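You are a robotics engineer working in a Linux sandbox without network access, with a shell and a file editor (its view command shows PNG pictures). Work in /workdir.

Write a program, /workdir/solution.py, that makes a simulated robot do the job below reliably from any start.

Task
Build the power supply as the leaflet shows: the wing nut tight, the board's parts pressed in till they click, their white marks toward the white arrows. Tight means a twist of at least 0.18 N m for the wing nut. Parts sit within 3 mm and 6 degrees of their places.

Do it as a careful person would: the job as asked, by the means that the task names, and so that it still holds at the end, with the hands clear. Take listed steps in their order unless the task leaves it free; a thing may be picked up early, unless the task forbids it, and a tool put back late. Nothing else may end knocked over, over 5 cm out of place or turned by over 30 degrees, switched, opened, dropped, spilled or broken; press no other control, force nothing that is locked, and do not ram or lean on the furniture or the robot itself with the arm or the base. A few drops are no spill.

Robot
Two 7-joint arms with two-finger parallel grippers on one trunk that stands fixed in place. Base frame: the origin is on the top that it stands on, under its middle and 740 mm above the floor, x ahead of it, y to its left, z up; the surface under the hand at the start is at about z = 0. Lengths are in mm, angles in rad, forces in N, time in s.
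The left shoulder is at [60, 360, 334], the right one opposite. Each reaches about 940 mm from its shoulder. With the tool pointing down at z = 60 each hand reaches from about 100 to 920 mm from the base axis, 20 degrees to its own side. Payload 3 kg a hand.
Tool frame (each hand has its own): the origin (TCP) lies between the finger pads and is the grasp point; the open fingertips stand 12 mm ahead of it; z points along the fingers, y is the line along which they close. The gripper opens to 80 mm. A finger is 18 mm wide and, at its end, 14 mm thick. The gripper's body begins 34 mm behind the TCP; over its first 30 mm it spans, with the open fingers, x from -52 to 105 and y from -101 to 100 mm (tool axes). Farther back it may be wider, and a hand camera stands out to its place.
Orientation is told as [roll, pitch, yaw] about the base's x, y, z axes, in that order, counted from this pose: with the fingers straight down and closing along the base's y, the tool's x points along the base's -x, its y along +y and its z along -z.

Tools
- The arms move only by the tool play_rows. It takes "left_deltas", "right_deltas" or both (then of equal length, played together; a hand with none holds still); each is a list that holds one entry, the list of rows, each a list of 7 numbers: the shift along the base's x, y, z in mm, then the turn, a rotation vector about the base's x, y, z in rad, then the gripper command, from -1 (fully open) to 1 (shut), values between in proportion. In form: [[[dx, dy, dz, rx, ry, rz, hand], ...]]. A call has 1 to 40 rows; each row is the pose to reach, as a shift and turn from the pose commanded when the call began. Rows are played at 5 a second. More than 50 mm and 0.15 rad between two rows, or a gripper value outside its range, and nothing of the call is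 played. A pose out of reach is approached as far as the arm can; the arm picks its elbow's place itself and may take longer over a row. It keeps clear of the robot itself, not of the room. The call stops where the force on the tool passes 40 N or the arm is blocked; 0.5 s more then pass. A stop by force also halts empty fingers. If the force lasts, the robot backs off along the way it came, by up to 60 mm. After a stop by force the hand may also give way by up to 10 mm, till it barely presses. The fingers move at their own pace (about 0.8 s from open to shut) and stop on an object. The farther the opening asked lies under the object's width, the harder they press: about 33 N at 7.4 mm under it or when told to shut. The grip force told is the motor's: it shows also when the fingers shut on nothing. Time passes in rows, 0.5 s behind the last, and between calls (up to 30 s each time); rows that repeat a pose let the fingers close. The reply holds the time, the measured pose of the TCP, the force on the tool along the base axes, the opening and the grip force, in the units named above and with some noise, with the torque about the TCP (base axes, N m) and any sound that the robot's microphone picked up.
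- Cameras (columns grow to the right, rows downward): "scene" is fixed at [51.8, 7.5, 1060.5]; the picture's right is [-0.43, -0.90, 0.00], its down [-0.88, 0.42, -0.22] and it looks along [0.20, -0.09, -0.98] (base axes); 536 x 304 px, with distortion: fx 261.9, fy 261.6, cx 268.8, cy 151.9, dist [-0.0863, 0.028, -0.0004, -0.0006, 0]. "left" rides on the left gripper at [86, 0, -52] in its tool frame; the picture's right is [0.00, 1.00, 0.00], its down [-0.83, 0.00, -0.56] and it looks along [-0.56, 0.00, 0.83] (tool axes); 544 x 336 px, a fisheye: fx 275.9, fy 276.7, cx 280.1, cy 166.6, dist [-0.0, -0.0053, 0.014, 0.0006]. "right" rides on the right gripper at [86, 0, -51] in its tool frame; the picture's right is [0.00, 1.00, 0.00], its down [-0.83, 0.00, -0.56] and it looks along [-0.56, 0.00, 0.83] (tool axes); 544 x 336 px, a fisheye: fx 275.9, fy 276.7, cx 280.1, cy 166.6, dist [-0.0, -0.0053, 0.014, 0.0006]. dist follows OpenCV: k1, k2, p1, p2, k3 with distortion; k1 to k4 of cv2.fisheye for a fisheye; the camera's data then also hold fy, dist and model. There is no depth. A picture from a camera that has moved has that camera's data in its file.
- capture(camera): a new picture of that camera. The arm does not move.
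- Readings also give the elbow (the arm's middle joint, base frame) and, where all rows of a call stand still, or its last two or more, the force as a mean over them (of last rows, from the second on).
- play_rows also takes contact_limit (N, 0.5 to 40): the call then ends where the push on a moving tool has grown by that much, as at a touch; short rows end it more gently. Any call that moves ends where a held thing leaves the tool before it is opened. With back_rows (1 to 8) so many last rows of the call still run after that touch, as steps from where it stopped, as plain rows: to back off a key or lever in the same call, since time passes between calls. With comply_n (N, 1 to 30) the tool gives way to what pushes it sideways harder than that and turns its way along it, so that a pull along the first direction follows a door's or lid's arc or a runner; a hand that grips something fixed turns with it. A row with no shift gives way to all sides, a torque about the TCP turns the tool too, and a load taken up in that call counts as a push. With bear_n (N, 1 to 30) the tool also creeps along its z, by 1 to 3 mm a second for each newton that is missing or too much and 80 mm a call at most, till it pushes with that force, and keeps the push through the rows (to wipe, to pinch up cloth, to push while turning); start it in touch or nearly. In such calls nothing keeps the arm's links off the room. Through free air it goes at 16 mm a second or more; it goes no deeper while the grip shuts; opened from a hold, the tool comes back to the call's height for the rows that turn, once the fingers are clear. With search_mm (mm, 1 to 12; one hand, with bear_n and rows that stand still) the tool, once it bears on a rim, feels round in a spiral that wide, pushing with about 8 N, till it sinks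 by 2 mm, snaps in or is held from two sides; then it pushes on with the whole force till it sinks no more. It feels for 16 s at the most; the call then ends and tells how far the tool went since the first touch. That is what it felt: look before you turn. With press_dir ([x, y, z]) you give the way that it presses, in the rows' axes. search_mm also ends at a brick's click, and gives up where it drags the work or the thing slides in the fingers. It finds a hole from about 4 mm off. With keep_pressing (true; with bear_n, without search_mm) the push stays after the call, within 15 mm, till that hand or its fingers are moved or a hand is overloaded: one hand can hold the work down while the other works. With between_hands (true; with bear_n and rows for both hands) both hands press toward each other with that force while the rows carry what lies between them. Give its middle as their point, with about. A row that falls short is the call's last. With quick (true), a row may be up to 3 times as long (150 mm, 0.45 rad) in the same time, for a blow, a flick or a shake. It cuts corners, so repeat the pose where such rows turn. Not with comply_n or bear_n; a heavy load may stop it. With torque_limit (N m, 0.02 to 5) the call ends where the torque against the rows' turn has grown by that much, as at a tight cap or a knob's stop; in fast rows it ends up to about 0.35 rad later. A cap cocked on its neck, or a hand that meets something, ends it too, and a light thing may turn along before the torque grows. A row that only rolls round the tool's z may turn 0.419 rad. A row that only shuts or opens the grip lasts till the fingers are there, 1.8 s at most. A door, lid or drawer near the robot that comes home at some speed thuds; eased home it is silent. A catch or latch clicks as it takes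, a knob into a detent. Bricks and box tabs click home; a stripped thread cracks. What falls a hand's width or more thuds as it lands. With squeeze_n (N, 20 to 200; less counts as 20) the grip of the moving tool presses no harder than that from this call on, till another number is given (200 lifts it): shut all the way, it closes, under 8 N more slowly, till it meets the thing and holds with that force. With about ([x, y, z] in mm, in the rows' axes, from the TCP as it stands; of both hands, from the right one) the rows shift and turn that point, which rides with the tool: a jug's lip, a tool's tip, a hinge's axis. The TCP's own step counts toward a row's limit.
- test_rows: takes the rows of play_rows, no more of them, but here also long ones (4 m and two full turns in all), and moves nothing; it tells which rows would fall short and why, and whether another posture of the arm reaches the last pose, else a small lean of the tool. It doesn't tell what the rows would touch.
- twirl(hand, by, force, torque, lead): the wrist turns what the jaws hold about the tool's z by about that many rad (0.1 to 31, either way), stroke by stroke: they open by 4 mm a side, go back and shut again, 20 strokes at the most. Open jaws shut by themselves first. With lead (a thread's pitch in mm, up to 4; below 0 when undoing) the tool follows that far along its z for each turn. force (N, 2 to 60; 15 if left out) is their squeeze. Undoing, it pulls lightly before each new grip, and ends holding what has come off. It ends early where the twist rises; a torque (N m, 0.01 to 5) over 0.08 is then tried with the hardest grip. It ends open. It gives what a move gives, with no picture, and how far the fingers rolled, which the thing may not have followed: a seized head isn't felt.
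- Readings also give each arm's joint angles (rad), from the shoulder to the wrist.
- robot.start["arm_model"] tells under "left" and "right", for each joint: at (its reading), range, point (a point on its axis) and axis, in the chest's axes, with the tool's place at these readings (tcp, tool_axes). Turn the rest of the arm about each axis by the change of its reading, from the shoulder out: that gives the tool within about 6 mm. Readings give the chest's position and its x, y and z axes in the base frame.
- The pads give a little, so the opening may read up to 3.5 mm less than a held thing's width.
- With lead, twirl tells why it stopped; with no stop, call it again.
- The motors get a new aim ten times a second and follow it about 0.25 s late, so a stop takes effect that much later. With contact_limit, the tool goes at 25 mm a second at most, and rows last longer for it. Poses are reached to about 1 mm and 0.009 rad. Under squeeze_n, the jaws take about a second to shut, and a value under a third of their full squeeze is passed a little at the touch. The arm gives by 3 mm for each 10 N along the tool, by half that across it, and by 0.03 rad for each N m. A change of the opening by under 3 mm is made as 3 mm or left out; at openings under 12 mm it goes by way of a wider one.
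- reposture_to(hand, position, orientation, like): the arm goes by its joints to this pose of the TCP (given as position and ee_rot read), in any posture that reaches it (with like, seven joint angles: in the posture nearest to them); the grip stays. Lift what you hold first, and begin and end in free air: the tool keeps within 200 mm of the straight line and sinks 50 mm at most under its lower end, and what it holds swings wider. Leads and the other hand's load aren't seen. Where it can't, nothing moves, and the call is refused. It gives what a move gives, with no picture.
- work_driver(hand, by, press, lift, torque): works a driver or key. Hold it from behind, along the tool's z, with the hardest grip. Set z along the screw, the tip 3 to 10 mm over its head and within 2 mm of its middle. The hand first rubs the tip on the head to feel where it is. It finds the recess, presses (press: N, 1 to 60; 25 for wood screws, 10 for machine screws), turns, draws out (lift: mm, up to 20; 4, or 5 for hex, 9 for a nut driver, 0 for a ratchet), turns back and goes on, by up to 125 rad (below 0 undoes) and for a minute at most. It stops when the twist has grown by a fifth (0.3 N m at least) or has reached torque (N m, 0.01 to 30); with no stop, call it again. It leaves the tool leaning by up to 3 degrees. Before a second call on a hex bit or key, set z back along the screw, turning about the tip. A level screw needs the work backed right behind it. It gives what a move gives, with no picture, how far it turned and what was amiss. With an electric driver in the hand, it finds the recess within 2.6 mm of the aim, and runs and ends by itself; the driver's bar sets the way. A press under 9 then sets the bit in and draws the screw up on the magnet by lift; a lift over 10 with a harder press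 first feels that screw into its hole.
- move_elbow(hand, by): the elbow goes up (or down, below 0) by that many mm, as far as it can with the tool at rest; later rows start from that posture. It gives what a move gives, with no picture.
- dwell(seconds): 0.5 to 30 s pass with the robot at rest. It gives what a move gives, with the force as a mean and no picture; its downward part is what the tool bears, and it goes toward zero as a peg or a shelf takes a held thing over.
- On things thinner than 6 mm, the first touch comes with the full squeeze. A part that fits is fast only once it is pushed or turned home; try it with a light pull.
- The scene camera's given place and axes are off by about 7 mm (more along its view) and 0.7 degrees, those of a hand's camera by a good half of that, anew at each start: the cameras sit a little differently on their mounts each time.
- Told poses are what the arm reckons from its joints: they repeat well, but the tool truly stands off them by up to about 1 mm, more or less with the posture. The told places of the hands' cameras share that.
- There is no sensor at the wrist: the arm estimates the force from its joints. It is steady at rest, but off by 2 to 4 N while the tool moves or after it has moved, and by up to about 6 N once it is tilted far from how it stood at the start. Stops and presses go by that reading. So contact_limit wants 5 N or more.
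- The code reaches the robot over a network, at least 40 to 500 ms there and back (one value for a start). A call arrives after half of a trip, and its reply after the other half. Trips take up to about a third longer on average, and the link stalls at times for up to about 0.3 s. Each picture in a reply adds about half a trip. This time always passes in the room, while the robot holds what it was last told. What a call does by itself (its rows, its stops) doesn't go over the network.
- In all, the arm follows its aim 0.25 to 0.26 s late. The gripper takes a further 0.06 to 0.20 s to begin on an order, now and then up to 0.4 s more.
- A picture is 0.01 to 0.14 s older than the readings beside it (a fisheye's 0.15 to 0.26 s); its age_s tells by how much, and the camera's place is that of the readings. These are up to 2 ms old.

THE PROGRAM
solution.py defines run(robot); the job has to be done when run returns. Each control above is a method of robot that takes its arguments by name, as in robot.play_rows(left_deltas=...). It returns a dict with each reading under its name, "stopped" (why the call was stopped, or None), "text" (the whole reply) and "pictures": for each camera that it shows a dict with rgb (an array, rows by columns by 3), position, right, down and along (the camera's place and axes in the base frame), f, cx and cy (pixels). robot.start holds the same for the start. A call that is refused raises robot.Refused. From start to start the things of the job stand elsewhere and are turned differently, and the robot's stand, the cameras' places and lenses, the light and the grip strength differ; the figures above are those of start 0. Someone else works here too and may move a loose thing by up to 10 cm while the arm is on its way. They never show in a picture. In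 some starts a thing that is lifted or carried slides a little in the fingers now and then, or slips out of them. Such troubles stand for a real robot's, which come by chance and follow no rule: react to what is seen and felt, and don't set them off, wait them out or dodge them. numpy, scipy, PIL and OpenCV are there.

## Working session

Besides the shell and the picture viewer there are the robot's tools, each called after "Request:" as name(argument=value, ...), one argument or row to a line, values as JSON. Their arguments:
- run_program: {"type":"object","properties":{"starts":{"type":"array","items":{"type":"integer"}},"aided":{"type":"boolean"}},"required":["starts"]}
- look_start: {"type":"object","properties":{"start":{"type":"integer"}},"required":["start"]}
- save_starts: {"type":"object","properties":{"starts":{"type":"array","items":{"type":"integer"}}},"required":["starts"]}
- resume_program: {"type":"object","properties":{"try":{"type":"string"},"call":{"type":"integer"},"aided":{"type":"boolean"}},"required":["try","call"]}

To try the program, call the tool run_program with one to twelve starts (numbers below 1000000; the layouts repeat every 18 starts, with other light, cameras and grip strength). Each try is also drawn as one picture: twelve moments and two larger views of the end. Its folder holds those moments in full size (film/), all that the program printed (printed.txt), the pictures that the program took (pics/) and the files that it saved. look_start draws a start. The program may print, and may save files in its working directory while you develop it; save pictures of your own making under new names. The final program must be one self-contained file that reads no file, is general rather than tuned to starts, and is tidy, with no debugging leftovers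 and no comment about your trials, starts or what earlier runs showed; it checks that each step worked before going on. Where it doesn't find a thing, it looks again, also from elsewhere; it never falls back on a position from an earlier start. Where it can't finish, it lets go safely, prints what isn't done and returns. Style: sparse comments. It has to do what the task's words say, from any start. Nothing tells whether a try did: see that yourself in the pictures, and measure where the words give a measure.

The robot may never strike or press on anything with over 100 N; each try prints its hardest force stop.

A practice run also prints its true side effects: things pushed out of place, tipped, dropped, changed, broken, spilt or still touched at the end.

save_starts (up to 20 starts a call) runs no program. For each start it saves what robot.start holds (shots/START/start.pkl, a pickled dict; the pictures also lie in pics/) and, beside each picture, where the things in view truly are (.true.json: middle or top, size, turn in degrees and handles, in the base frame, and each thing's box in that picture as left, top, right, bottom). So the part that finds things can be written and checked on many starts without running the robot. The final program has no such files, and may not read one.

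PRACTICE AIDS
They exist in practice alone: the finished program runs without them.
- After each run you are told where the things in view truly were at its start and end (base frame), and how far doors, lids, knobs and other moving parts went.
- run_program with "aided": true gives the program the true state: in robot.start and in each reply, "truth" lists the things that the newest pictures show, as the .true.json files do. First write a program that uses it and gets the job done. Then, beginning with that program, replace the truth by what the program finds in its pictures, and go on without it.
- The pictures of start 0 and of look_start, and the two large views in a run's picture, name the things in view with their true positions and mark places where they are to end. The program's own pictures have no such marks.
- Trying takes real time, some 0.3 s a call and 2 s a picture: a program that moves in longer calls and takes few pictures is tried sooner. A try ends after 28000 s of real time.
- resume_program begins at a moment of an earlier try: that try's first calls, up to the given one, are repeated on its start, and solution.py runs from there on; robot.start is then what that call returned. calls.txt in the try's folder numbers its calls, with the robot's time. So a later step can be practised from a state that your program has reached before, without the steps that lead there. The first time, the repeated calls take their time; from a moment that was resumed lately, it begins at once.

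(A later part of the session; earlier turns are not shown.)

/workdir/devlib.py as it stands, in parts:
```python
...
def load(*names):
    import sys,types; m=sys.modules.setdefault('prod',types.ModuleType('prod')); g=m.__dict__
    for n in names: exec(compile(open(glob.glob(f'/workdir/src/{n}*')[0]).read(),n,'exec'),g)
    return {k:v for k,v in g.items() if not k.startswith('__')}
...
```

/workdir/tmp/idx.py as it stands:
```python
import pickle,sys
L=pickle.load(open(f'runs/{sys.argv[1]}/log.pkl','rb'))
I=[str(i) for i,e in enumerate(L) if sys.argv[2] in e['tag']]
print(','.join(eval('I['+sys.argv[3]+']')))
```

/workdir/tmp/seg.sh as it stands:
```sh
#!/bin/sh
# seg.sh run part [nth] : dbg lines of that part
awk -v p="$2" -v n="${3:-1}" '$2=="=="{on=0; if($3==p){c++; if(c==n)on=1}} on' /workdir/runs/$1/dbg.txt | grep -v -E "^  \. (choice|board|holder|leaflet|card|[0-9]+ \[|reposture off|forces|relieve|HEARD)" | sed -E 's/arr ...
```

```bash
cd /workdir && tmp/seg.sh 032_start34 card 1 190 | grep -v 'reposture off\|choice\|locate\|astray None' | head -70; cat src/45_grasp.py
```

```text
== card 145 880.8
inspect card 2 0.8 1.7 [275.7 -266.3 35.2] 1.3 (([1.7 , -0.3, 0.2]), -92.0, 2)
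plan plan_fitting right (0, 270, 0) [0. 0. 19.5] 0.0 14.7
close_in 26 0.8 0.1 [0.1 1.1 0.1 0.1 0.1 0.2] (([1.8, 0.8 , 0.4]), -92.0, 2)
close_in 0 0.8 0.2 [0.2 0.6 0.0 0.4 0.3 0.2] (([1.9, 0.2, 0.3]), -92.0, 2)
close_in None 0.7 0.1 [0.3 0.2 -0.2 0.4 0.0 0.2 ] (([2.0, -0.1 , -0.0]), -92.0, 2)
grip 0.7 1.7 [-0.4 0.2 0.9 -0.1 0.0 -0.1] 40.1
load 0.7 0.8 0.8 [-0.0 0.1 -0.2] 0.3 [-2.3 0.1 2.6] 2.5 (([2.3, 0.0, 0.2]), -92.0, 1)
refused right [-0.6 0.1 1.4 2.6 1.9 -0.2 -0.3 ] [0.0 0.2 0.9 2.5 1.0 0.0 0.1] [-1.9 -0.1 -0.0 2.0 -0.0 1.2 0.0] [35.8]
new spot [147. 261. 8.] 0.5
new spot [156. 300. 50.] 0.2
new spot [330. 168. 8.] 0.2
new spot [156. 222. 50.] 0.2
inspect card 2 0.7 3.7 [140.4 261.8 5.1 ] 90.6 (([-0.5, -0.1, 2.1 ]), -77.0, 90)
inspect card 2 0.8 4.0 [140.6 263.0 4.7] 90.1 (([-0.3, 1.0, 1.7]), -77.0, 90)
TROUBLE no hand gets at it
inspect card 2 0.8 3.7 [140.8 263.0 5.0] 90.1 (([-0.1, 1.0, 2.0]), -77.0, 90)
TROUBLE no hand gets at it
inspect card 2 0.8 4.0 [140.4 263.0 4.8] 90.1 (([-0.5, 1.0, 1.8]), -77.0, 90)
TROUBLE no hand gets at it
inspect card 2 0.8 4.0 [140.7 262.9 4.7] 90.1 (([-0.2, 0.9 , 1.7]), -77.0, 90)
TROUBLE no hand gets at it
inspect card 2 0.7 3.7 [140.3 263.2 4.4] 90.0 (([-0.6, 1.2, 1.4]), -77.0, 90)
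TROUBLE no hand gets at it
inspect card 2 0.8 3.7 [140.5 263.3 4.7] 90.0 (([-0.5 , 1.3, 1.7]), -77.0, 90)
TROUBLE no hand gets at it
inspect card 2 0.7 3.7 [140.5 263.4 4.6 ] 90.2 (([-0.4, 1.4, 1.6 ]), -77.0, 90)
TROUBLE no hand gets at it
inspect card 2 0.8 4.0 [140.7 262.8 4.6] 90.1 (([-0.2, 0.8, 1.6]), -77.0, 90)
TROUBLE no hand gets at it
inspect card 2 0.7 4.0 [140.8 262.9 4.7] 89.9 (([-0.1, 0.9, 1.7]), -77.0, 90)
TROUBLE no hand gets at it
inspect card 2 0.7 3.6 [141.1 263.6 4.8] 90.0 (([0.1, 1.6, 1.8]), -77.0, 90)
TROUBLE no hand gets at it
inspect card 2 0.7 3.6 [140.3 263.4 4.3] 90.2 (([-0.7 , 1.4, 1.3]), -77.0, 90)
TROUBLE no hand gets at it
inspect card 2 0.8 4.0 [141.0 262.7 4.8] 90.0 (([0.0, 0.7 , 1.8]), -77.0, 90)
TROUBLE no hand gets at it
inspect card 2 0.8 3.7 [140.6 263.0 4.7] 90.0 (([-0.3, 1.0, 1.7]), -77.0, 90)
TROUBLE no hand gets at it
inspect card 2 0.7 3.7 [140.9 262.8 4.7 ] 90.1 (([-0.0, 0.8, 1.7 ]), -77.0, 90)
TROUBLE no hand gets at it
inspect card 2 0.7 3.9 [140.6 262.7 4.9] 90.1 (([-0.3, 0.7, 1.9]), -77.0, 90)
TROUBLE no hand gets at it
inspect card 2 0.7 4.0 [140.8 262.8 4.7] 90.0 (([-0.1, 0.8, 1.7]), -77.0, 90)
TROUBLE no hand gets at it
inspect card 2 0.8 3.7 [140.7 263.1 4.6] 90.2 (([-0.2, 1.1, 1.6]), -77.0, 90)
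TROUBLE no hand gets at it
inspect card 2 0.8 4.0 [140.9 263.0 4.6] 90.2 (([-0.0, 1.0, 1.6]), -77.0, 90)
TROUBLE no hand gets at it
inspect card 2 0.7 4.0 [140.7 262.9 4.8] 90.0 (([-0.2, 0.9, 1.8]), -77.0, 90)
TROUBLE no hand gets at it
inspect card 2 0.8 3.7 [140.5 263.5 4.7 ] 90.2 (([-0.4, 1.5, 1.7 ]), -77.0, 90)
TROUBLE no hand gets at it
inspect card 2 0.8 4.0 [140.6 262.8 4.9] 90.1 (([-0.3, 0.8, 1.9]), -77.0, 90)
TROUBLE no hand gets at it

# ---------------------------------------------------------------- grasps

class Field:
    """Distances to a shape, in a table."""

    def __init__(self, shape, step):
        self.low, self.step = shape.corners.min(0) - 12, step
        xs, ys, zs = (np.arange(low, high + 12 + step, step) for low, high in zip(self.low, shape.corners.max(0)))
        self.table = np.array([shape.distance(np.eye(4), grid([x], ys, zs)).reshape(len(ys), -1) for x in xs], np.float32)

    def distance(self, points):
        cells = np.clip(((points - self.low) / self.step + 0.5).astype(int), 0, np.array(self.table.shape) - 1)
        return self.table[cells[..., 0], cells[..., 1], cells[..., 2]]


PALM_FIELD, FINGER_FIELD = Field(PALM, 2.0), Field(FINGER, 0.5)


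def hand_distance(points, opening):
    """How far points, given in the tool's frame, are from the hand."""
    mirrored = points.copy()
    mirrored[..., 1] = np.abs(points[..., 1]) - opening / 2
    return np.minimum(PALM_FIELD.distance(points), FINGER_FIELD.distance(mirrored))


@cache
def hand_points(opening):
    points = np.vstack([carry(place, shape.ends[:, 0]) for shape, place in hand_shapes(opening)])
    return points[np.unique(np.rint(points / 2), axis=0, return_index=True)[1]]


def hand_room(tool, opening, things):
    """The gap between the hand and the nearest of the things, up to 10 mm."""
    points, room = carry(tool, hand_points(round(opening, 1))), 10.0
    for shape, place in things:
        if shape.distance(place, carry(tool, [(0, 0, -70)]))[0] < 170:
            theirs = carry(inverse(tool) @ place, shape.ends[:, 0])
            room = min(room, shape.distance(place, points).min(), hand_distance(theirs, opening).min())
    return room


@dataclass(eq=False)
class Grasp:
    tool: np.ndarray        # in the part's frame
    width: float
    cost: float
    way: tuple              # which pinch, yaw and tilt
    squared: object = None  # the grasp that it becomes if the jaws turn the part as they close


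@cache
def pinch_table(pinch, tilt):
    """Levels on the part's axis and depths in the jaws for a pinch, with costs. Long contacts cost little."""
    breadth, low, high = pinch.breadth, pinch.low, pinch.high
    face = grid(np.linspace(-breadth, breadth, 1 + 2 * int(breadth)), [0], np.linspace(low, high, 1 + 2 * int(high - low)))
    spots = (grid(np.arange(low - 9, high + 9, 0.5 if high - low < 15 else 1.5), [3]) if tilt % 180 == 0
             else grid(np.arange(low - 6, high + 6.1, 2.0), np.arange(1.5, 11.6, 1.0)))
    rows = []
    for level, depth in spots:
        touch = carry(inverse(shift(z=level) @ turn("y", tilt) @ DOWN @ shift(z=3 - depth)), face)[:, ::2]
        touch = touch[np.all(np.abs(touch) < 8.6, 1)]
        if len(touch) > 2:
            span, margin = np.sqrt(12 * touch.var(0).sum()), 9 - np.abs(touch.mean(0)).max()
            rows.append((level, depth, (max(15 - span, 0) / 7) ** 2 + (max(8 - margin, 0) / 4) ** 2))
    return np.array(sorted(rows, key=lambda row: row[2])).reshape(-1, 3)


def grasps(kind, place, tilts, most_lean, start=0):
    """The pinches of a part at that place that come from above and clear the bench, cheapest first.

    The yaws round a cylinder are counted from `start`."""
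    found = []
    for number, pinch in enumerate(kind.pinches):
        base = place @ pinch.frame
        for yaw, tilt in grid(pinch.yaws or np.arange(0, 360, 30) + start, tilts):
            frame = turn("z", yaw) @ turn("y", tilt) @ DOWN
            upward = (base @ frame)[2, :3]
            leaning, slope = np.degrees([np.arccos(np.clip(-upward[2], -1, 1)), np.arcsin(min(abs(upward[1]), 1))])
            if leaning > most_lean or slope > (35 if pinch.yaws else 20):
                continue
            rows = pinch_table(pinch, tilt)
            lowest = (hand_points(pinch.width + 7) @ upward).min()
            rows = rows[base[2, 3] + rows[:, 0] * base[2, 2] - rows[:, 1] * upward[2] + lowest > 0.6]
            for level, depth, cost in rows[np.unique(rows[:, 0], return_index=True)[1]]:
                found.append(Grasp(pinch.frame @ shift(z=level) @ frame @ shift(z=-depth), pinch.width,
                                   cost + 0.5 * (leaning / 45) ** 2 + (slope / 15) ** 2, (number, yaw, tilt)))
    return sorted(found, key=lambda grasp: grasp.cost)


def hands_apart(lift, finals):
    """The gaps between a hand that holds a part and another in each of the final grasps, all of one width."""
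    steps = inverse(lift.tool) @ np.array([final.tool for final in finals])
    back, gaps = np.linalg.inv(steps), np.full(len(finals), 10.0)
    for stride, own_play, their_play in ((13, 0, HANDOVER_PLAY), (1, 0, HANDOVER_PLAY), (1, HANDOVER_PLAY, 0)):
        own, theirs = lift.width + own_play, finals[0].width + their_play
        for frames, moved, fixed in ((steps, theirs, own), (back, own, theirs)):
            clear, points = gaps > 2, hand_points(moved)[::stride]
            points = points[points[:, 2] > -90] @ frames[clear, :3, :3].transpose(0, 2, 1) + frames[clear, None, :3, 3]
            gaps[clear] = np.minimum(gaps[clear], hand_distance(points, fixed).min(1))
    return gaps


HANDOVER_PLAY = 8
```

```bash
cd /workdir && grep -n "card\|CARD" src/2*.py src/60_bench.py src/3*.py | cut -c1-220; sed -n 1,149p src/27_parts.py | grep -n -A14 -i "^CARD\|def card" | head -80
```

```text
src/25_models.py:26:SOCKETS = {"stud": (0, 112), "C1": (36, 33.8), "C2": (36, -18.25), "card": (36, -70.3), "sink": (36, -124.3),
src/25_models.py:34:    for name, away in (("C1", 20.85), ("C2", 20.85), ("card", 11.8), ("relay", 20.85), ("knob", 18.85), ("plug", 13.85)):
src/25_models.py:38:    board.box(0, 0, 10.7, 45.6, PCB_TOP, 27.7, "black", at["card"]).mark(rectangle(0, 0, 2, 36.4), 27.7, "hole", at["card"])
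src/25_models.py:56:for socket, size in (("C1", (30, 30, 0, 26.3)), ("C2", (30, 30, 0, 26.3)), ("card", (11, 46, 0, 27.7)),
src/25_models.py:68:CARD_SLOT = shift(-1.8, 28, 35.3)
src/27_parts.py:38:def card_shape():
src/27_parts.py:131:    "card": Kind(card_shape(), Shape().box(0, 0, 1.7, 44, -21, 21).box(-3, 0, 4.5, 34, -9, 7), [UPRIGHT, ON_FACE, ON_BACK],
src/27_parts.py:149:         ("card", "card"), ("sink", "sink"), ("fuse", "fuse"), ("relay", "relay"), ("knob", "knob"), ("plug", "plug")]
38:def card_shape():
39-    shape = Shape().box(0, 0, 1.7, 43.8, -13.4, 21, "red").box(0, 0, 1.7, 35.7, -20.6, -13.4, "brass")
40-    shape.mark(rectangle(0, 16.5, 14, 8), -0.95, "white", SIDE)
41-    return shape.box(-3, -12.6, 4.4, 8.5, -8.5, 0.5, "blue").box(-2.1, 7.5, 2.6, 18.7, -6.5, 0.5, "black")
42-
43-
44-def sink_shape():
45-    shape = Shape().box(0, 0, 9.1, 29.8, -15, 15, "black")
46-    for y in np.linspace(-14.2, 14.2, 7):
47-        shape.box(0, y, 20.8, 1.6, -15, 15, "black")
48-    return shape.mark(rectangle(0, 0, 5.1, 10.8), -15, "hole").mark(rectangle(0, 0, 5.1, 10.8), 15, "hole")
49-
50-
51-def fuse_shape():
52-    shape = Shape().rod(0, 0, 9.7, -9.6, 9.6, "white", FRONT)
```

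```bash
cd /workdir && cat src/60_bench.py; python show.py 032_start37 $(python tmp/idx.py 032_start37 "inspect card" :8) 75
```

```text
# ---------------------------------------------------------------- what is known of the bench

@dataclass(eq=False)
class Part:
    name: str
    socket: str
    place: np.ndarray = None    # while it lies loose
    fitted: np.ndarray = None   # in the board's frame, once it is home
    missed: list = field(default_factory=list)      # the hands and tool poses with which a pick failed
    tried: bool = False         # its ends look alike, but a try has told which is up
    fault: str = None

    @property
    def kind(self):
        return KINDS[self.name]

    @property
    def alike(self):
        return HALF_TURNS if self.tried else self.kind.alike


@dataclass
class Load:
    part: Part
    held: np.ndarray            # the part in the tool's frame
    width: float
    doubtful: bool = False
    examined: int = 0
    misfits: int = 0

    @property
    def spins_freely(self):
        """Whether it is a round part with a mark, held from above."""
        return self.part.kind.spins is FINE and self.held[2, 2] < -0.9

    @property
    def shows_mark(self):
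        return -self.held[0, 0] > self.part.kind.mark_seen

    def ball(self):
        return np.r_[self.held[:3, 3], np.linalg.norm(self.part.kind.bulk.corners, axis=1).max()]

    def grasp(self):
        return Grasp(inverse(self.held), self.width, 0, ())


def level_yaw(place):
    """The yaw about a part's axis at which the jaws close level."""
    return round(heading(place[2])) if abs(place[2, 2]) < 0.98 else 0


def fits_round(kind, grasp):
    return hand_room(grasp.tool, grasp.width + 1.5, [(kind.bulk, np.eye(4))]) > 0.2


def makeshifts(part, lifts):
    """The lifts set off to one side or turned about the vertical, for a part that no hand gets square to."""
    found = [Grasp(lift.tool @ shift(y=aside), lift.width + 2 * abs(aside), lift.cost + abs(aside) / 8,
                   lift.way + (aside,), lift)
             for lift in lifts if lift.cost < 4 for aside in (7, -7, 14, -14) if lift.width + 2 * abs(aside) < 68]
    for lift in {lift.way: lift for lift in lifts[::-1] if lean(part.place @ lift.tool @ DOWN) < 25}.values():
        for angle in (20, -20, 35, -35):
            turning = Rotation.from_rotvec(part.place[2, :3] * np.radians(angle)).as_matrix()
            tool = pose(lift.tool[:3, 3], turning @ lift.tool[:3, :3])
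            for span in np.arange(lift.width, 60, 2):
                grasp = Grasp(tool, span, lift.cost + abs(angle) / 20, lift.way + (angle,), lift)
                if fits_round(part.kind, grasp):
                    found.append(grasp)
                    break
    return sorted(found, key=lambda grasp: grasp.cost)


def crowding(room):
    return (max(5 - room, 0) / 3.5) ** 2


def takeovers(lift, finals):
    """The final grasps that leave room for a hand in `lift`, as (cost, grasp), the best of each way."""
    found = {}
    for width in {final.width for final in finals}:
        group = [final for final in finals if final.width == width]
        for final, room in zip(group, hands_apart(lift, group)):
            if room > 2 and final.cost + crowding(room) < found.get(final.way, [np.inf])[0]:
                found[final.way] = (final.cost + crowding(room), final)
    return sorted(found.values(), key=lambda option: option[0])


def set_on_side(kind, grasp, side):
    """The tool's pose, over the origin, that stands a part on that side as nearly as the hand allows, and the lean left."""
    upright = DOWN @ inverse(grasp.tool)
    turning = Rotation.align_vectors([-UP], [upright[:3, :3] @ side])[0].as_rotvec()
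    for left in range(0, 91, 3):
        rest = twist(np.r_[0, 0, 0, turning - unit(turning) * min(np.radians(left), np.linalg.norm(turning))])
        tool = set_down(kind.shape, (0, 0), rest @ pose(axes=upright[:3, :3])) @ grasp.tool
        lowest = carry(tool, hand_points(grasp.width + 10))[:, 2].min()
        if lowest > -1:
            return shift(z=max(1 - lowest, 0)) @ tool, left
    return shift(z=1 - lowest) @ tool, 0


def wall_behind(board, leaflet):
    """The nearest that the wall can be: it is behind the leaflet, and the board stands well clear of it."""
    return shift(leaflet[0, 3] + np.clip(board[0, 3] + 398 - leaflet[0, 3], 200, 255))


class Bench:
    """The places of the things, and the grasps that they leave room for."""

    def __init__(self):
        self.parts = [Part(*step) for step in STEPS]
        self.board = self.leaflet = self.holder = self.wall = None
        self.unsurveyed = True

    def things(self, but=None):
        if self.leaflet is None:
            return UNKNOWN_ROOM
        things = [(BOARD_BULK, self.board), (LEAFLET_BULK, self.leaflet), (WALL, self.wall)]
        things += [(HOLDER_BULK, self.holder)] * (self.holder is not None) + [(CLUTTER, np.eye(4))] * self.unsurveyed
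        places = [(part, part.place if part.fitted is None else self.board @ part.fitted) for part in self.parts]
        return things + [(part.kind.bulk, place) for part, place in places if place is not None and part is not but]

    def scenery(self, but):
        """The painted things that may show behind a part."""
        things = [(BOARD, self.board)] + [(HOLDER, self.holder)] * (self.holder is not None)
        return things + [(part.kind.shape, self.board @ part.fitted) for part in self.parts
                         if part.fitted is not None and part is not but]

    def is_raised(self, spot):
        """Whether what lies at the spot may be lying on the board or on the holder."""
        return any(shape.distance(place, np.array([[*spot[:2], 5]]))[0] < 12
                   for shape, place in self.things() if shape in (BOARD_BULK, HOLDER_BULK))

    def homes(self, part, held):
        """The poses in which the part is home with the hand above it."""
        middle = self.board @ shift(*SOCKETS[part.socket], part.kind.seated)
        homes = [middle @ turned for turned in part.alike if lean(turned @ inverse(held) @ DOWN) < part.kind.most_lean + 14]
        if part.kind.round and homes:
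            start = heading((homes[0] @ inverse(held))[:, 1])
            homes = [shift(*middle[:3, 3]) @ turn("z", yaw - start) @ pose(axes=homes[0][:3, :3]) for yaw in range(0, 360, 30)]
        return homes

    def room_at_home(self, part, tool, width, drop=2.8):
        """The hand's room on letting go, and its opening then. What goes over the stud may drop the last bit."""
        tool, things = shift(z=drop * (part.socket == "stud")) @ tool, self.things(part)
        room = hand_room(tool, width + 7, things)
        return (room, width + 7) if room > 2 or room < -1 else (min(hand_room(tool, width + 4, things), 2), width + 4)

    def finals(self, part, start):
        """The grasps in which the part can be put home. They cost more if it is crowded there or they hide the mark."""
        kind, rooms, found = part.kind, {}, []

        def room_at(tool, width):
            key = (width, *np.round(tool[:3].ravel(), 2) + 0.0)
            if key not in rooms:
                rooms[key] = self.room_at_home(part, tool, width, 1.5)[0]
            return rooms[key]

        for end_up in [UPRIGHT, INVERTED][:1 + any(turned[2, 2] < 0 for turned in part.alike)]:
            for grasp in grasps(kind, shift(z=kind.seated) @ end_up, (0, 180, 20, -20), kind.most_lean + 1, start):
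                if grasp.cost < 5 and fits_round(kind, grasp) and (part.name != "nut" or grasp.way[0] == 0):
                    best = 0
                    for home in self.homes(part, inverse(grasp.tool)):
                        best = best if best > 5 else max(best, room_at(home @ grasp.tool, grasp.width))
                    if best > 1.3:
                        hidden = np.clip(5 * (kind.mark_seen + 0.4 + grasp.tool[0, 0]), 0, 3)
                        cost = grasp.cost + crowding(best) + hidden + 2 * (grasp.way[2] % 180 > 0)
                        found.append(Grasp(grasp.tool, grasp.width, cost, grasp.way))
        return sorted(found, key=lambda grasp: grasp.cost)

    def approach(self, part, grasp):
        """The cost and the opening with which the hand gets to a grasp of a loose part; None if it cannot."""
        tool, things = part.place @ grasp.tool, self.things(part) + FIXTURES
        if not fits_round(part.kind, grasp):
            return None
        options = []
        for play, cost in ((13, 0), (7, 0.5)):
            opening = grasp.width + play
            room = hand_room(tool, opening, things)
            if room > 1.5 and carry(tool, hand_points(opening))[:, 2].min() > 0.4:
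                room = min(room, *(hand_room(tool @ shift(z=-back), opening, things) for back in (15, 40)))
                options += [(cost + crowding(room), opening)] if room > 1.5 else []
                if room > 4:
                    break
        return min(options, default=None)

    def clear_spots(self, part, arm, fitter):
        """Spots on the mat with much room round them and easy to reach, also for the arm that is to fit the part."""
        spots = grid(np.arange(160, 561, 20.0), np.arange(-500, 501, 20.0), [10])
        room = np.min([shape.distance(place, spots + (0, 0, z)) for shape, place in self.things(part) + FIXTURES
                       for z in (-5, 60)], 0)
        awkward = 0.5 * np.maximum(spots[:, 0] + 220 - self.wall[0, 3], 0) + self.random.uniform(0, 8, len(spots))
        for each in (arm, fitter):
            away = np.linalg.norm(spots[:, :2] - each.shoulder[:2], axis=1)
            awkward += 0.4 * np.maximum(380 - away, 0) + 0.05 * np.maximum(away - 520, 0) + 0.4 * np.maximum(away - 680, 0)
        return spots[np.argsort(awkward - np.minimum(room, 110)), :2]


WALL = Shape(1e3).box(100, 0, 200, 3000, 0, 2000)
CLUTTER = Shape(1e3).box(300, 0, 700, 1400, 0, 60)
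UNKNOWN_ROOM = [(Shape(1e3).box(700, 0, 600, 3000, 0, 275), np.eye(4)), (CLUTTER, np.eye(4)), (WALL, shift(680))]
```

View /workdir/tmp/a.png

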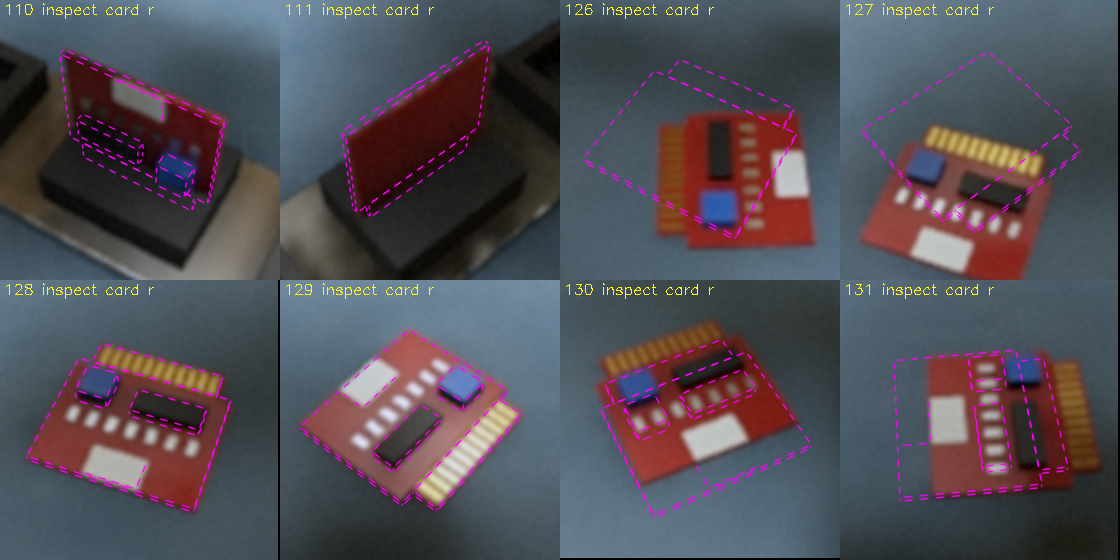

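```bash
cd /workdir && sed -n 85,149p src/27_parts.py; grep -n "^FINGER\|^PALM\|^PAD_SEEN" -A3 src/25_models.py; grep -n "def set_down\|def underside" -A8 src/*.py
```

```text
    high: float
    frame: np.ndarray = field(default_factory=pose)


def by_ends(length, breadth, height, middle=0.0):
    return Pinch(ACROSS_Y, length, breadth, -height, height, shift(z=middle) @ ON_EDGE)


@dataclass(eq=False)
class Kind:
    shape: Shape
    bulk: Shape
    rests: list             # ways to lie on the bench, the usual one first
    pinches: list
    seated: float           # height of its middle when it is home
    travel: float           # from its first touch to home
    spins: tuple = (0,)     # turns about z that change only its marks
    ends: tuple = (np.eye(4),)      # the same, end for end
    alike: tuple = (np.eye(4),)     # turns that change nothing that shows
    round: bool = False
    most_lean: float = 0    # of the hand that fits it
    mark_seen: float = -2   # a held part's mark shows if the cosine of its angle from the hand's camera is over this

    @cached_property
    def guises(self):
        return [end @ turn("z", spin) for end in self.ends for spin in self.spins]


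ALL_ROUND, FINE, SQUARE = (), tuple(range(0, 360, 10)), (0, 90, 180, 270)
ACROSS_X, ACROSS_Y = (90, 270), (0, 180)
UPRIGHT, INVERTED, ON_BACK, ON_FACE, ON_EDGE = np.eye(4), turn("x", 180), turn("y", -90), turn("y", 90), turn("x", 90)
HALF_TURNS = (np.eye(4), turn("z", 180))
KINDS = {
    "seat": Kind(seat_shape(), Shape().rod(0, 0, 57.5, -8, -4.4).rod(0, 0, 20.4, -4.4, 7.8),
                 [UPRIGHT, INVERTED @ turn("y", 28)],
                 [Pinch(ALL_ROUND, 20.4, 0, -4, 7.8), Pinch(ALL_ROUND, 57.5, 0, -8, -4.4)], 15.5, 51.5, round=True),
    "toroid": Kind(toroid_shape(), Shape().rod(0, 0, 58, -14, 14), [UPRIGHT, ON_FACE],
                   [Pinch(ALL_ROUND, 58, 0, -7, 7)], 25.6, 47.4, alike=(UPRIGHT, INVERTED), round=True),
    "disc": Kind(disc_shape(), Shape().rod(0, 0, 50, -1.5, 7.5).rod(0, 0, 19.7, -7.5, -1.5), [UPRIGHT, INVERTED],
                 [Pinch(ALL_ROUND, 50, 0, -1.5, 7.5)], 41.5, 25, round=True),
    "nut": Kind(nut_shape(), nut_shape(), [ON_FACE, UPRIGHT, INVERTED, *(ON_FACE @ turn("z", roll) for roll in (-11, 11))],
                [Pinch(ACROSS_X, 13.4, 0, -8.4, 0.6), Pinch((0, 180, 11, 191, -11, 169), 34.2, 0, 0.5, 7),
                 by_ends(12, 4, 5, -2.4)], 57.4, 10, alike=HALF_TURNS, round=True),
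    "capacitor": Kind(capacitor_shape(), Shape().rod(0, 0, 24, -23.2, 18.4).box(0, 0, 4, 11, 18.4, 23.5), [ON_FACE, UPRIGHT],
                      [Pinch(ALL_ROUND, 24, 0, -23, 18), by_ends(46.6, 3, 5)], 40, 9.6, spins=FINE,
                      ends=(UPRIGHT, shift(z=-4.1) @ INVERTED), mark_seen=0.2),
    "card": Kind(card_shape(), Shape().box(0, 0, 1.7, 44, -21, 21).box(-3, 0, 4.5, 34, -9, 7), [UPRIGHT, ON_FACE, ON_BACK],
                 [Pinch(ACROSS_X, 1.7, 20, 8, 21), Pinch(ACROSS_Y, 44, 0.8, -13, 21)], 41.1, 7.2, spins=(0, 180), most_lean=20),
    "sink": Kind(sink_shape(), Shape().box(0, 0, 21, 30, -15, 15), [ON_FACE, UPRIGHT, ON_EDGE],
                 [Pinch(ACROSS_X, 21, 15, -15, 15), Pinch(ACROSS_Y, 30, 10, -15, 15), by_ends(30, 10, 14)], 31, 19.7,
                 alike=HALF_TURNS + (INVERTED, turn("y", 180))),
    "fuse": Kind(fuse_shape(), Shape().rod(0, 0, 10, -19, 19, "other", FRONT), [UPRIGHT],
                 [Pinch(ACROSS_X, 10, 9.5, 0, 0), Pinch(ACROSS_Y, 38.2, 3, -3, 3)], 29.6, 6, alike=HALF_TURNS),
    "relay": Kind(relay_shape(), Shape().box(0, 0, 27.5, 27.5, -8, 18).box(0, 0, 22, 18, -18, -8), [ON_FACE, UPRIGHT, INVERTED],
                  [Pinch(SQUARE, 27.5, 13, -7.8, 17.9), by_ends(35.8, 8, 8)], 35.5, 10.1, spins=SQUARE),
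    "knob": Kind(knob_shape(), Shape().rod(0, 0, 23.5, -9.6, 9.8), [UPRIGHT, ON_FACE, INVERTED],
                 [Pinch(ALL_ROUND, 23.5, 0, -9.6, 9.3), by_ends(19.2, 8, 8)], 35.3, 13.2, spins=FINE,
                 ends=(UPRIGHT, INVERTED), mark_seen=-0.3),
    "plug": Kind(plug_shape(), Shape().box(0, 0, 14.6, 23.5, -3.3, 13.2).box(0, 0, 7.8, 20.6, -13, -3.3),
                 [ON_FACE, ON_EDGE, INVERTED],
                 [Pinch(ACROSS_X, 14.6, 11, -3.3, 12.9), Pinch(ACROSS_Y, 23.5, 7, -3.3, 12.9),
                  Pinch(ACROSS_Y, 20.6, 2.5, -12.9, -3.3), by_ends(26, 3.5, 10)], 31, 8.7, spins=(0, 180)),
}
STEPS = [("seat", "stud"), ("toroid", "stud"), ("disc", "stud"), ("nut", "stud"), ("capacitor", "C1"), ("capacitor", "C2"),
         ("card", "card"), ("sink", "sink"), ("fuse", "fuse"), ("relay", "relay"), ("knob", "knob"), ("plug", "plug")]
7:FINGER = (Shape(5).box(0, 7, 18, 14, -6, 12).box(0, 21, 21, 12, -36, -24)
8-          .prism([(5, -6), (14, -5), (27, -24), (15, -24)], -10, 10, "other", SIDE))
9:PAD_SEEN = Shape(1e3).box(0, 7, 18, 14, -6, 10.5).box(0, 21, 21, 12, -36, -24).prism(
10-    [(5, -6), (14, -5), (27, -24), (15, -24)], -10, 10, "other", SIDE)
11:PALM_SEEN = Shape(1e3).box(0, 0, 44, 204, -100, -34)
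12-OCTAGON = np.array([(1, -1), (1, -1), (1, 1), (1, 1), (-1, 1), (-1, 1), (-1, -1), (-1, -1)])
13:PALM = (Shape(9).prism(OCTAGON * np.array([(17, 102), (22, 50), (22, 50), (17, 102)] * 2), -48, -34, "other")
14-        .prism(OCTAGON * np.array([(19, 103), (31, 30), (31, 30), (19, 103)] * 2), -104, -48, "other")
15-        .box(-38, 0, 28, 32, -79, -42).box(50, 0, 70, 24, -82, -58).rod(0, 0, 110, -200, -104)
16-        .box(0, 0, 25, 25, -12.5, 12.5, "other", shift(88, 0, -51) @ turn("y", -34)))
src/36_locate.py:3:def set_down(shape, spot, spin):
src/36_locate.py-4-    """The pose of a shape that rests on the bench at that spot, turned by `spin`."""
src/36_locate.py-5-    return shift(spot[0], spot[1], -carry(spin, shape.corners)[:, 2].min()) @ spin
src/36_locate.py-6-
src/36_locate.py-7-
src/36_locate.py:8:def underside(shape, place):
src/36_locate.py-9-    return carry(place, shape.corners)[:, 2].min()
src/36_locate.py-10-
src/36_locate.py-11-
src/36_locate.py-12-def refine(views, shape, place, spread, reaches=(5, 3, 2), background="mat", axes=np.eye(4)):
src/36_locate.py-13-    """Fits the shape's edges, moving it along and turning it about the given axes.
src/36_locate.py-14-
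src/36_locate.py-15-    Blur makes things look a little larger or smaller, so their size is fitted too. The views of the first one's hand
src/36_locate.py-16-    are trusted; those of the other hand may be a little offset."""
```

```bash
cd /workdir && grep -n "^==\|TROUBLE\|^stopped\|^plan\|^drag\|^grip" runs/032_start38/dbg.txt | cut -c1-200 | head -120; grep -n -i "force" runs/032_start38/calls.txt | head; 
```

```text
38:  . TROUBLE it has slid in the jaws
42:  . TROUBLE it slipped out of the jaws
62:  . TROUBLE the fingers did not get round it
214:  . TROUBLE it slipped out of the jaws
262:  . TROUBLE its mark points elsewhere
311:  . TROUBLE it slipped out of the jaws
346:  . TROUBLE it has slid in the jaws
401:  . TROUBLE it is the wrong end up
443:  . TROUBLE it is the wrong end up
462:  . TROUBLE it has slid in the jaws
```

```bash
cd /workdir && for s in 45 49; do tmp/seg.sh 032_start$s card 1 190 | grep -v 'reposture off\|choice\|locate\|astray None' | head -40; done; head -5 runs/032_start38/calls.txt; grep -n -i "stop" runs/032_start38/calls.txt | head -20
```

```text
== card 125 927.5
inspect card 2 0.7 1.6 [374.1 -383.1 33.6] 0.3 (([2.1, 0.8, -1.3]), -88.0, 2)
plan plan_fitting right (1, 0, 20) [0.5 0. 14.4] 2.8 57
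close_in 26 0.7 0.8 [0.4 -0.2 0.0 -0.1 -0.7 0.1] (([2.6 , 0.5, -1.3]), -88.0, 2)
close_in 0 0.8 0.9 [0.3 -0.3 -0.5 -0.1 -0.2 0.2 ] (([2.5, 0.4, -1.9]), -88.0, 2)
close_in None 0.8 1.6 [-0.2 -0.3 1.1 -0.0 -0.1 0.2] (([1.9 , 0.4, -0.1]), -88.0, 2)
grip 43.4 44 [0.7 -0.4 -1.2 -0.3 0.2 -0.1] 40.7
load 43.4 0.7 0.7 [-0.0 0.2 -0.4] 0.9 [-0.6 0.2 -0.0] 0.9 (([2.4, 0.8 , 0.1 ]), -89.0, 1)
new spot [177. -3. 8.] 0.5
new spot [195. -39. 50.] 0.3
new spot [429. -84. 8.] 0.1
new spot [420. -147. 18.] 0.1
inspect card 2 0.6 5.0 [174.0 -10.9 4.4] 100.0 (([0.0, 0.0, 1.4]), -81.0, 99)
inspect card 2 0.7 5.3 [174.3 -11.0 5.5] 100.2 (([0.3, -0.0, 2.5]), -81.0, 99)
plan plan_handover right (1, 180, -100) [7.3 -0. -8.3 ] 0.5 57
close_in 26 0.8 4.0 [-0.0 -0.1 0.0 -0.0 0.4 0.0] (([0.4, -0.1, 2.5]), -81.0, 99)
close_in 0 0.5 3.0 [-0.0 -0.3 0.0 0.0 0.4 0.0] (([0.4, -0.3, 2.5]), -81.0, 99)
close_in None 0.6 2.5 [-0.5 -0.2 0.4 -0.0 0.7 -0.0] (([0.0, -0.3, 1.9]), -81.0, 99)
grip 42.7 44 [-0.4 0.1 0.4 0.1 -0.2 -0.0] 40.6
load 42.7 0.7 0.7 [-0.0 0.1 -0.1] 0.3 [0.0 0.1 -0.1] 0.3 (([-0.9, -0.5 , 2.7 ]), -81.0, 99)
handover 2.6 (0, 90, 0) [-0. -0. 19.5] 0.0 [330.1 -11.7 170.0]
load 42.7 0.6 0.7 [-0.0 0.1 -0.0] 0.5 [2.1 -0.0 2.1] 9.1 (([1.0, -2.3, 1.3]), -180.0, 58)
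close_in 26 0.8 0.4 [-0.7 0.1 0.8 0.1 0.1 0.4] (([1.1, -1.2, 1.2]), -180.0, 58)
close_in 0 0.8 0.3 [-0.5 0.0 0.8 0.0 0.2 0.1] (([1.1, -1.3 , 1.4]), -180.0, 58)
close_in None 0.7 0.2 [-0.5 0.0 0.8 -0.0 0.2 0.2 ] (([1.2 , -1.3, 1.4 ]), -180.0, 58)
grip 0.8 1.7 [0.0 0.2 0.9 -0.0 0.2 -0.1] 41.4
marks [0. 0. 0.]
load 0.8 0.8 0.8 [-0. 0.3 0.0] 0.1 [-0.1 0.3 0.1] 0.1 (([0.9, -1.5, 2.2]), -180.0, 58)
load 0.8 0.8 0.8 [-0.0 0.0 -0.0] 0.3 [0.1 0.0 0.2] 0.4 (([2.5, -0.5, 1.1 ]), -90.0, 0)
load 0.8 0.8 0.8 [0.0 0.0 0.1 ] 0.6 [0.1 0.0 -0.0] 0.7 (([2.1, -0.0, 0.0]), -90.0, 0)
touch 7.3 [0.2 0.4] [-2. -2.8 1.3] ["stopped in row 5 (left hand): the force on the tool changed by as much as was asked; the commanded pose now lies on the row's line, as far along as th"]
search -0.0 [1.0 0.1] [-3.5 0.5 0.6] ['the left tool went since the first touch: [0.0, -1.0, -7.2]', 'heard: snap', 'stopped in row 4 (left hand): it sank and bears again, or is held from tw
press -0.3 [1.3 -0.5 ] [-7.4 10.2 29.4] 0.9 []
fitted 0.9 0.6 0.7 [-0.1 -0.6 -0.1 -0.0 0.7 0.0] (([1.7, 0.4, -0.0]), -90.0, 1)
== card 119 841.1
inspect card 2 0.8 3.0 [265.3 -383.6 34.1] 0.9 (([2.3, 0.3, -0.8]), -85.0, 2)
plan plan_fitting right (0, 90, -20) [-0. -0.5 23.4] 2.5 14.7
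close_in 26 0.7 0.1 [0.2 -0.2 0.0 0.1 0.1 0.1] (([2.6 , 0.0, -0.7]), -85.0, 2)
close_in 0 0.7 -0.0 [0.2 -0.5 0.4 0.2 0.1 0.1] (([2.6, -0.1, -0.3]), -85.0, 2)
close_in None 0.7 -0.0 [0.3 0. 0.1 0.1 0.0 0.3] (([2.6, 0.3, -0.6]), -85.0, 2)
grip 0.8 1.7 [-0.3 0.7 1.3 0.1 0.2 -0.4] 43.1
load 0.8 0.7 0.7 [-0.0 0.2 0.0] 1.1 [0.1 0.3 -0.0] 1.2 (([1.5, 0.2, -0.6]), -86.0, 1)
new spot [204. 147. 18.] 0.3
new spot [327. -75. 8.] 0.1
inspect card 2 0.8 4.8 [220.7 152.3 0.1] 90.1 (([-0.2, -1.6, -2.8]), 153.0, 90)
inspect card 2 0.8 4.4 [220.8 152.1 0.9] 90.0 (([-0.1, -1.8, -2.0]), 153.0, 90)
drag left [49.9 2.2 0. ] 0.0 -135.0
inspect card 2 0.6 4.9 [236.6 155.1 0.4] 90.5 (([0.6, -0.8, -2.5]), 153.0, 90)
drag left [49.9 2.0 0. ] 0.0 -135.0
inspect card 2 0.7 4.7 [259.1 157.8 0.8 ] 90.1 (([1.1, -0.1, -2.2 ]), 152.0, 90)
drag left [49.9 1.6 0. ] 0.0 -150.0
inspect card 2 0.8 4.8 [274.2 159.3 0.6] 90.8 (([1.2, -0.6, -2.3]), 152.0, 90)
drag left [49.9 1.1 0. ] 0.0 -150.0
inspect card 2 0.7 4.7 [286.7 160.7 0.7 ] 90.2 (([0.7, -0.2, -2.3 ]), 151.0, 90)
drag left [49.9 0.9 0. ] 0.0 -150.0
inspect card 2 0.6 4.4 [300.4 162.3 0.3] 89.3 (([1.4, 0.3, -2.6]), 151.0, 90)
drag right [50. 0.5 0. ] 0.0 -165.0
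inspect card 2 0.7 4.5 [314.6 163.3 1.2] 89.7 (([-0.3, -0.6, -1.7]), 152.0, 90)
plan plan_handover left (1, 0, -90) [-11.5 0. 3. ] 2.8 57
close_in 26 0.8 3.0 [0.0 1.1 -1.5 0.1 0.4 0.0] (([1.4, 0.1, -1.8 ]), 152.0, 90)
close_in 0 0.8 4.2 [-0.1 1.2 -1.6 -0.2 0.2 0.6] (([1.6 , 0.1, -1.6]), 152.0, 90)
close_in None 0.8 3.5 [0.5 1.1 -1.1 -0.0 0.2 0.3] (([1.2, -0.1, -2.3]), 152.0, 90)
grip 42.8 44 [-0.8 0.3 0.8 0.3 -0.0 0.1] 42.9
load 32.8 0.8 0.8 DOUBT [0.0 0.2 1.6] 0.5 [0.5 0.2 1.1] 0.4 (([1.2, -1.2, -2.6]), 152.0, 90)
TROUBLE it has slid in the jaws
refused left [1.3 -0.1 -0.7 2.4 -2.0 -0.3 0.7] [1.2 -0.1 -0.4 2.5 -1.0 0.1 0.0] [-1.2 -0.1 -0.0 2.0 -0. 1.2 0. ] [107.5]
examine 2 [0.0 0.1 -0.0] [0.6 0.1 1.1] (([-1.4 , 0.3, -1.5]), -179.0, 90)
handover 6.0 (0, 90, 20) [0. 0.5 27.4] 3.5 [335.6 7.8 179.9 ]
load 32.8 0.8 0.8 [-0.0 0. -0.0] 0.4 [0.1 0.0 -0.2 ] 0.4 (([-0.7, -1.8, -0.9]), 165.0, 43)
close_in 26 0.7 0.5 [0.2 -0.2 0.1 -0.0 0.0 -0.1 ] (([-1.0, -2.0, -0.8]), 165.0, 43)
close_in 0 0.6 0.6 [0.2 -0.2 -0.1 0. 0.2 -0.2] (([-1.1, -1.8 , -1.0]), 165.0, 43)
close_in None 0.7 0.5 [0.1 -0.2 -0.3 -0.0 0.3 -0.1] (([-1.1, -1.6, -1.1]), 165.0, 43)
grip 0.5 1.7 [-0.2 -0.0 0.1 -0.2 0.3 -0.1] 43.2
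marks [0. 0. 0.]
1 1.0 s play_rows
2 2.0 s play_rows
3 3.7 s reposture_to
4 5.5 s reposture_to
5 7.0 s reposture_to
```

```bash
cd /workdir && sed -n 74,90p src/27_parts.py; grep -n "pinches\[" src/*.py | cut -c1-170; grep -n -i "force\b.*40\|40 N\|passed" runs/032_start38/dbg.txt runs/032_start37/dbg.txt | cut -c1-300 | head; python - <<'E'
import pickle
for r in ('032_start38','032_start37'):
    L=pickle.load(open(f'/workdir/runs/{r}/log.pkl','rb'))
    print(type(L),len(L), type(L[0]), L[0].keys() if isinstance(L[0],dict) else [type(x) for x in L[0]])
E
```

```text
        shape.mark(rectangle(y, 4.3, 4.2, 5.8), 7.4, "black", SIDE).mark(circle(1.3, y, 2.5, 12), 13, "steel")
    return shape


@dataclass(eq=False)
class Pinch:
    """Opposite faces to close on. `yaws` turn the closing line about the z of `frame`; a cylinder has none."""
    yaws: tuple
    width: float
    breadth: float
    low: float
    high: float
    frame: np.ndarray = field(default_factory=pose)


def by_ends(length, breadth, height, middle=0.0):
    return Pinch(ACROSS_Y, length, breadth, -height, height, shift(z=middle) @ ON_EDGE)
src/36_locate.py:35:    same = np.array([*kind.alike, *kind.guises] + [turn("z", spin) for spin in FINE if not kind.pinches[0].yaws])[:, :3, :3]
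src/36_locate.py:80:    rolls = abs(axis[2]) < 0.5 and not kind.pinches[0].yaws
src/75_handling.py:33:        rolls = abs(axis[2]) < 0.3 and (part.name == "fuse" or not part.kind.pinches[0].yaws)
src/75_handling.py:125:        if part.name == "nut" and load.width != part.kind.pinches[0].width:
src/75_handling.py:253:        sides = np.vstack([np.eye(3), -np.eye(3)] + [unit(pointing * (1, 1, 0))] * (not part.kind.pinches[0].yaws))
runs/032_start38/dbg.txt:362:  . touch 4.52 [-0.97  0.03] [-1.1 -0.5 -3.8] ['stops so far: 2, the hardest at 40 N', "stopped in row 6 (right hand): the force on the tool changed by as much as was asked; the commanded pose now lies on the row's line, as far along as t"]
runs/032_start38/dbg.txt:363:  . HEARD ['heard: snap', 'stops so far: 2, the hardest at 40 N']
runs/032_start38/dbg.txt:364:  . press -0.27 [0.63 0.02] [-1.9  1.4 30.2] 43.0 ['heard: snap', 'stops so far: 2, the hardest at 40 N']
runs/032_start38/dbg.txt:392:  . touch -0.1 [0.54 0.1 ] [-2.1  1.8  5.1] ['stops so far: 2, the hardest at 40 N']
runs/032_start38/dbg.txt:393:  . press -0.5 [0.65 0.1 ] [-6.8 12.  30.4] 20.2 ['stops so far: 2, the hardest at 40 N']
runs/032_start38/dbg.txt:397:  . press -0.5 [0.55 0.1 ] [-6.8 11.8 30.3] 20.2 ['stops so far: 2, the hardest at 40 N']
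runs/032_start38/dbg.txt:434:  . touch -0.06 [-0.25  0.47] [-1.5  0.4  5.3] ['stops so far: 2, the hardest at 40 N']
runs/032_start38/dbg.txt:435:  . press -0.36 [-0.54  0.57] [-7.5 13.4 30.5] 20.4 ['stops so far: 2, the hardest at 40 N']
runs/032_start38/dbg.txt:439:  . press -0.36 [-0.64  0.57] [-6.5 10.6 29.3] 20.4 ['stops so far: 2, the hardest at 40 N']
runs/032_start38/dbg.txt:501:  . touch 18.15 [0.08 0.52] [-1.5  1.3 -0.1] ['stops so far: 2, the hardest at 40 N', "stopped in row 6 (left hand): the force on the tool changed by as much as was asked; the commanded pose now lies on the row's line, as far along as th"]
<class 'list'> 312 <class 'dict'> dict_keys(['tag', 'pic', 'hand', 'tool', 'mount', 'opening', 'joints', 'told', 'truth', 'time', 'balance', 'board', 'load', 'tools', 'parts', 'fixed'])
<class 'list'> 168 <class 'dict'> dict_keys(['tag', 'pic', 'hand', 'tool', 'mount', 'opening', 'joints', 'told', 'truth', 'time', 'balance', 'board', 'load', 'tools', 'parts', 'fixed'])
```

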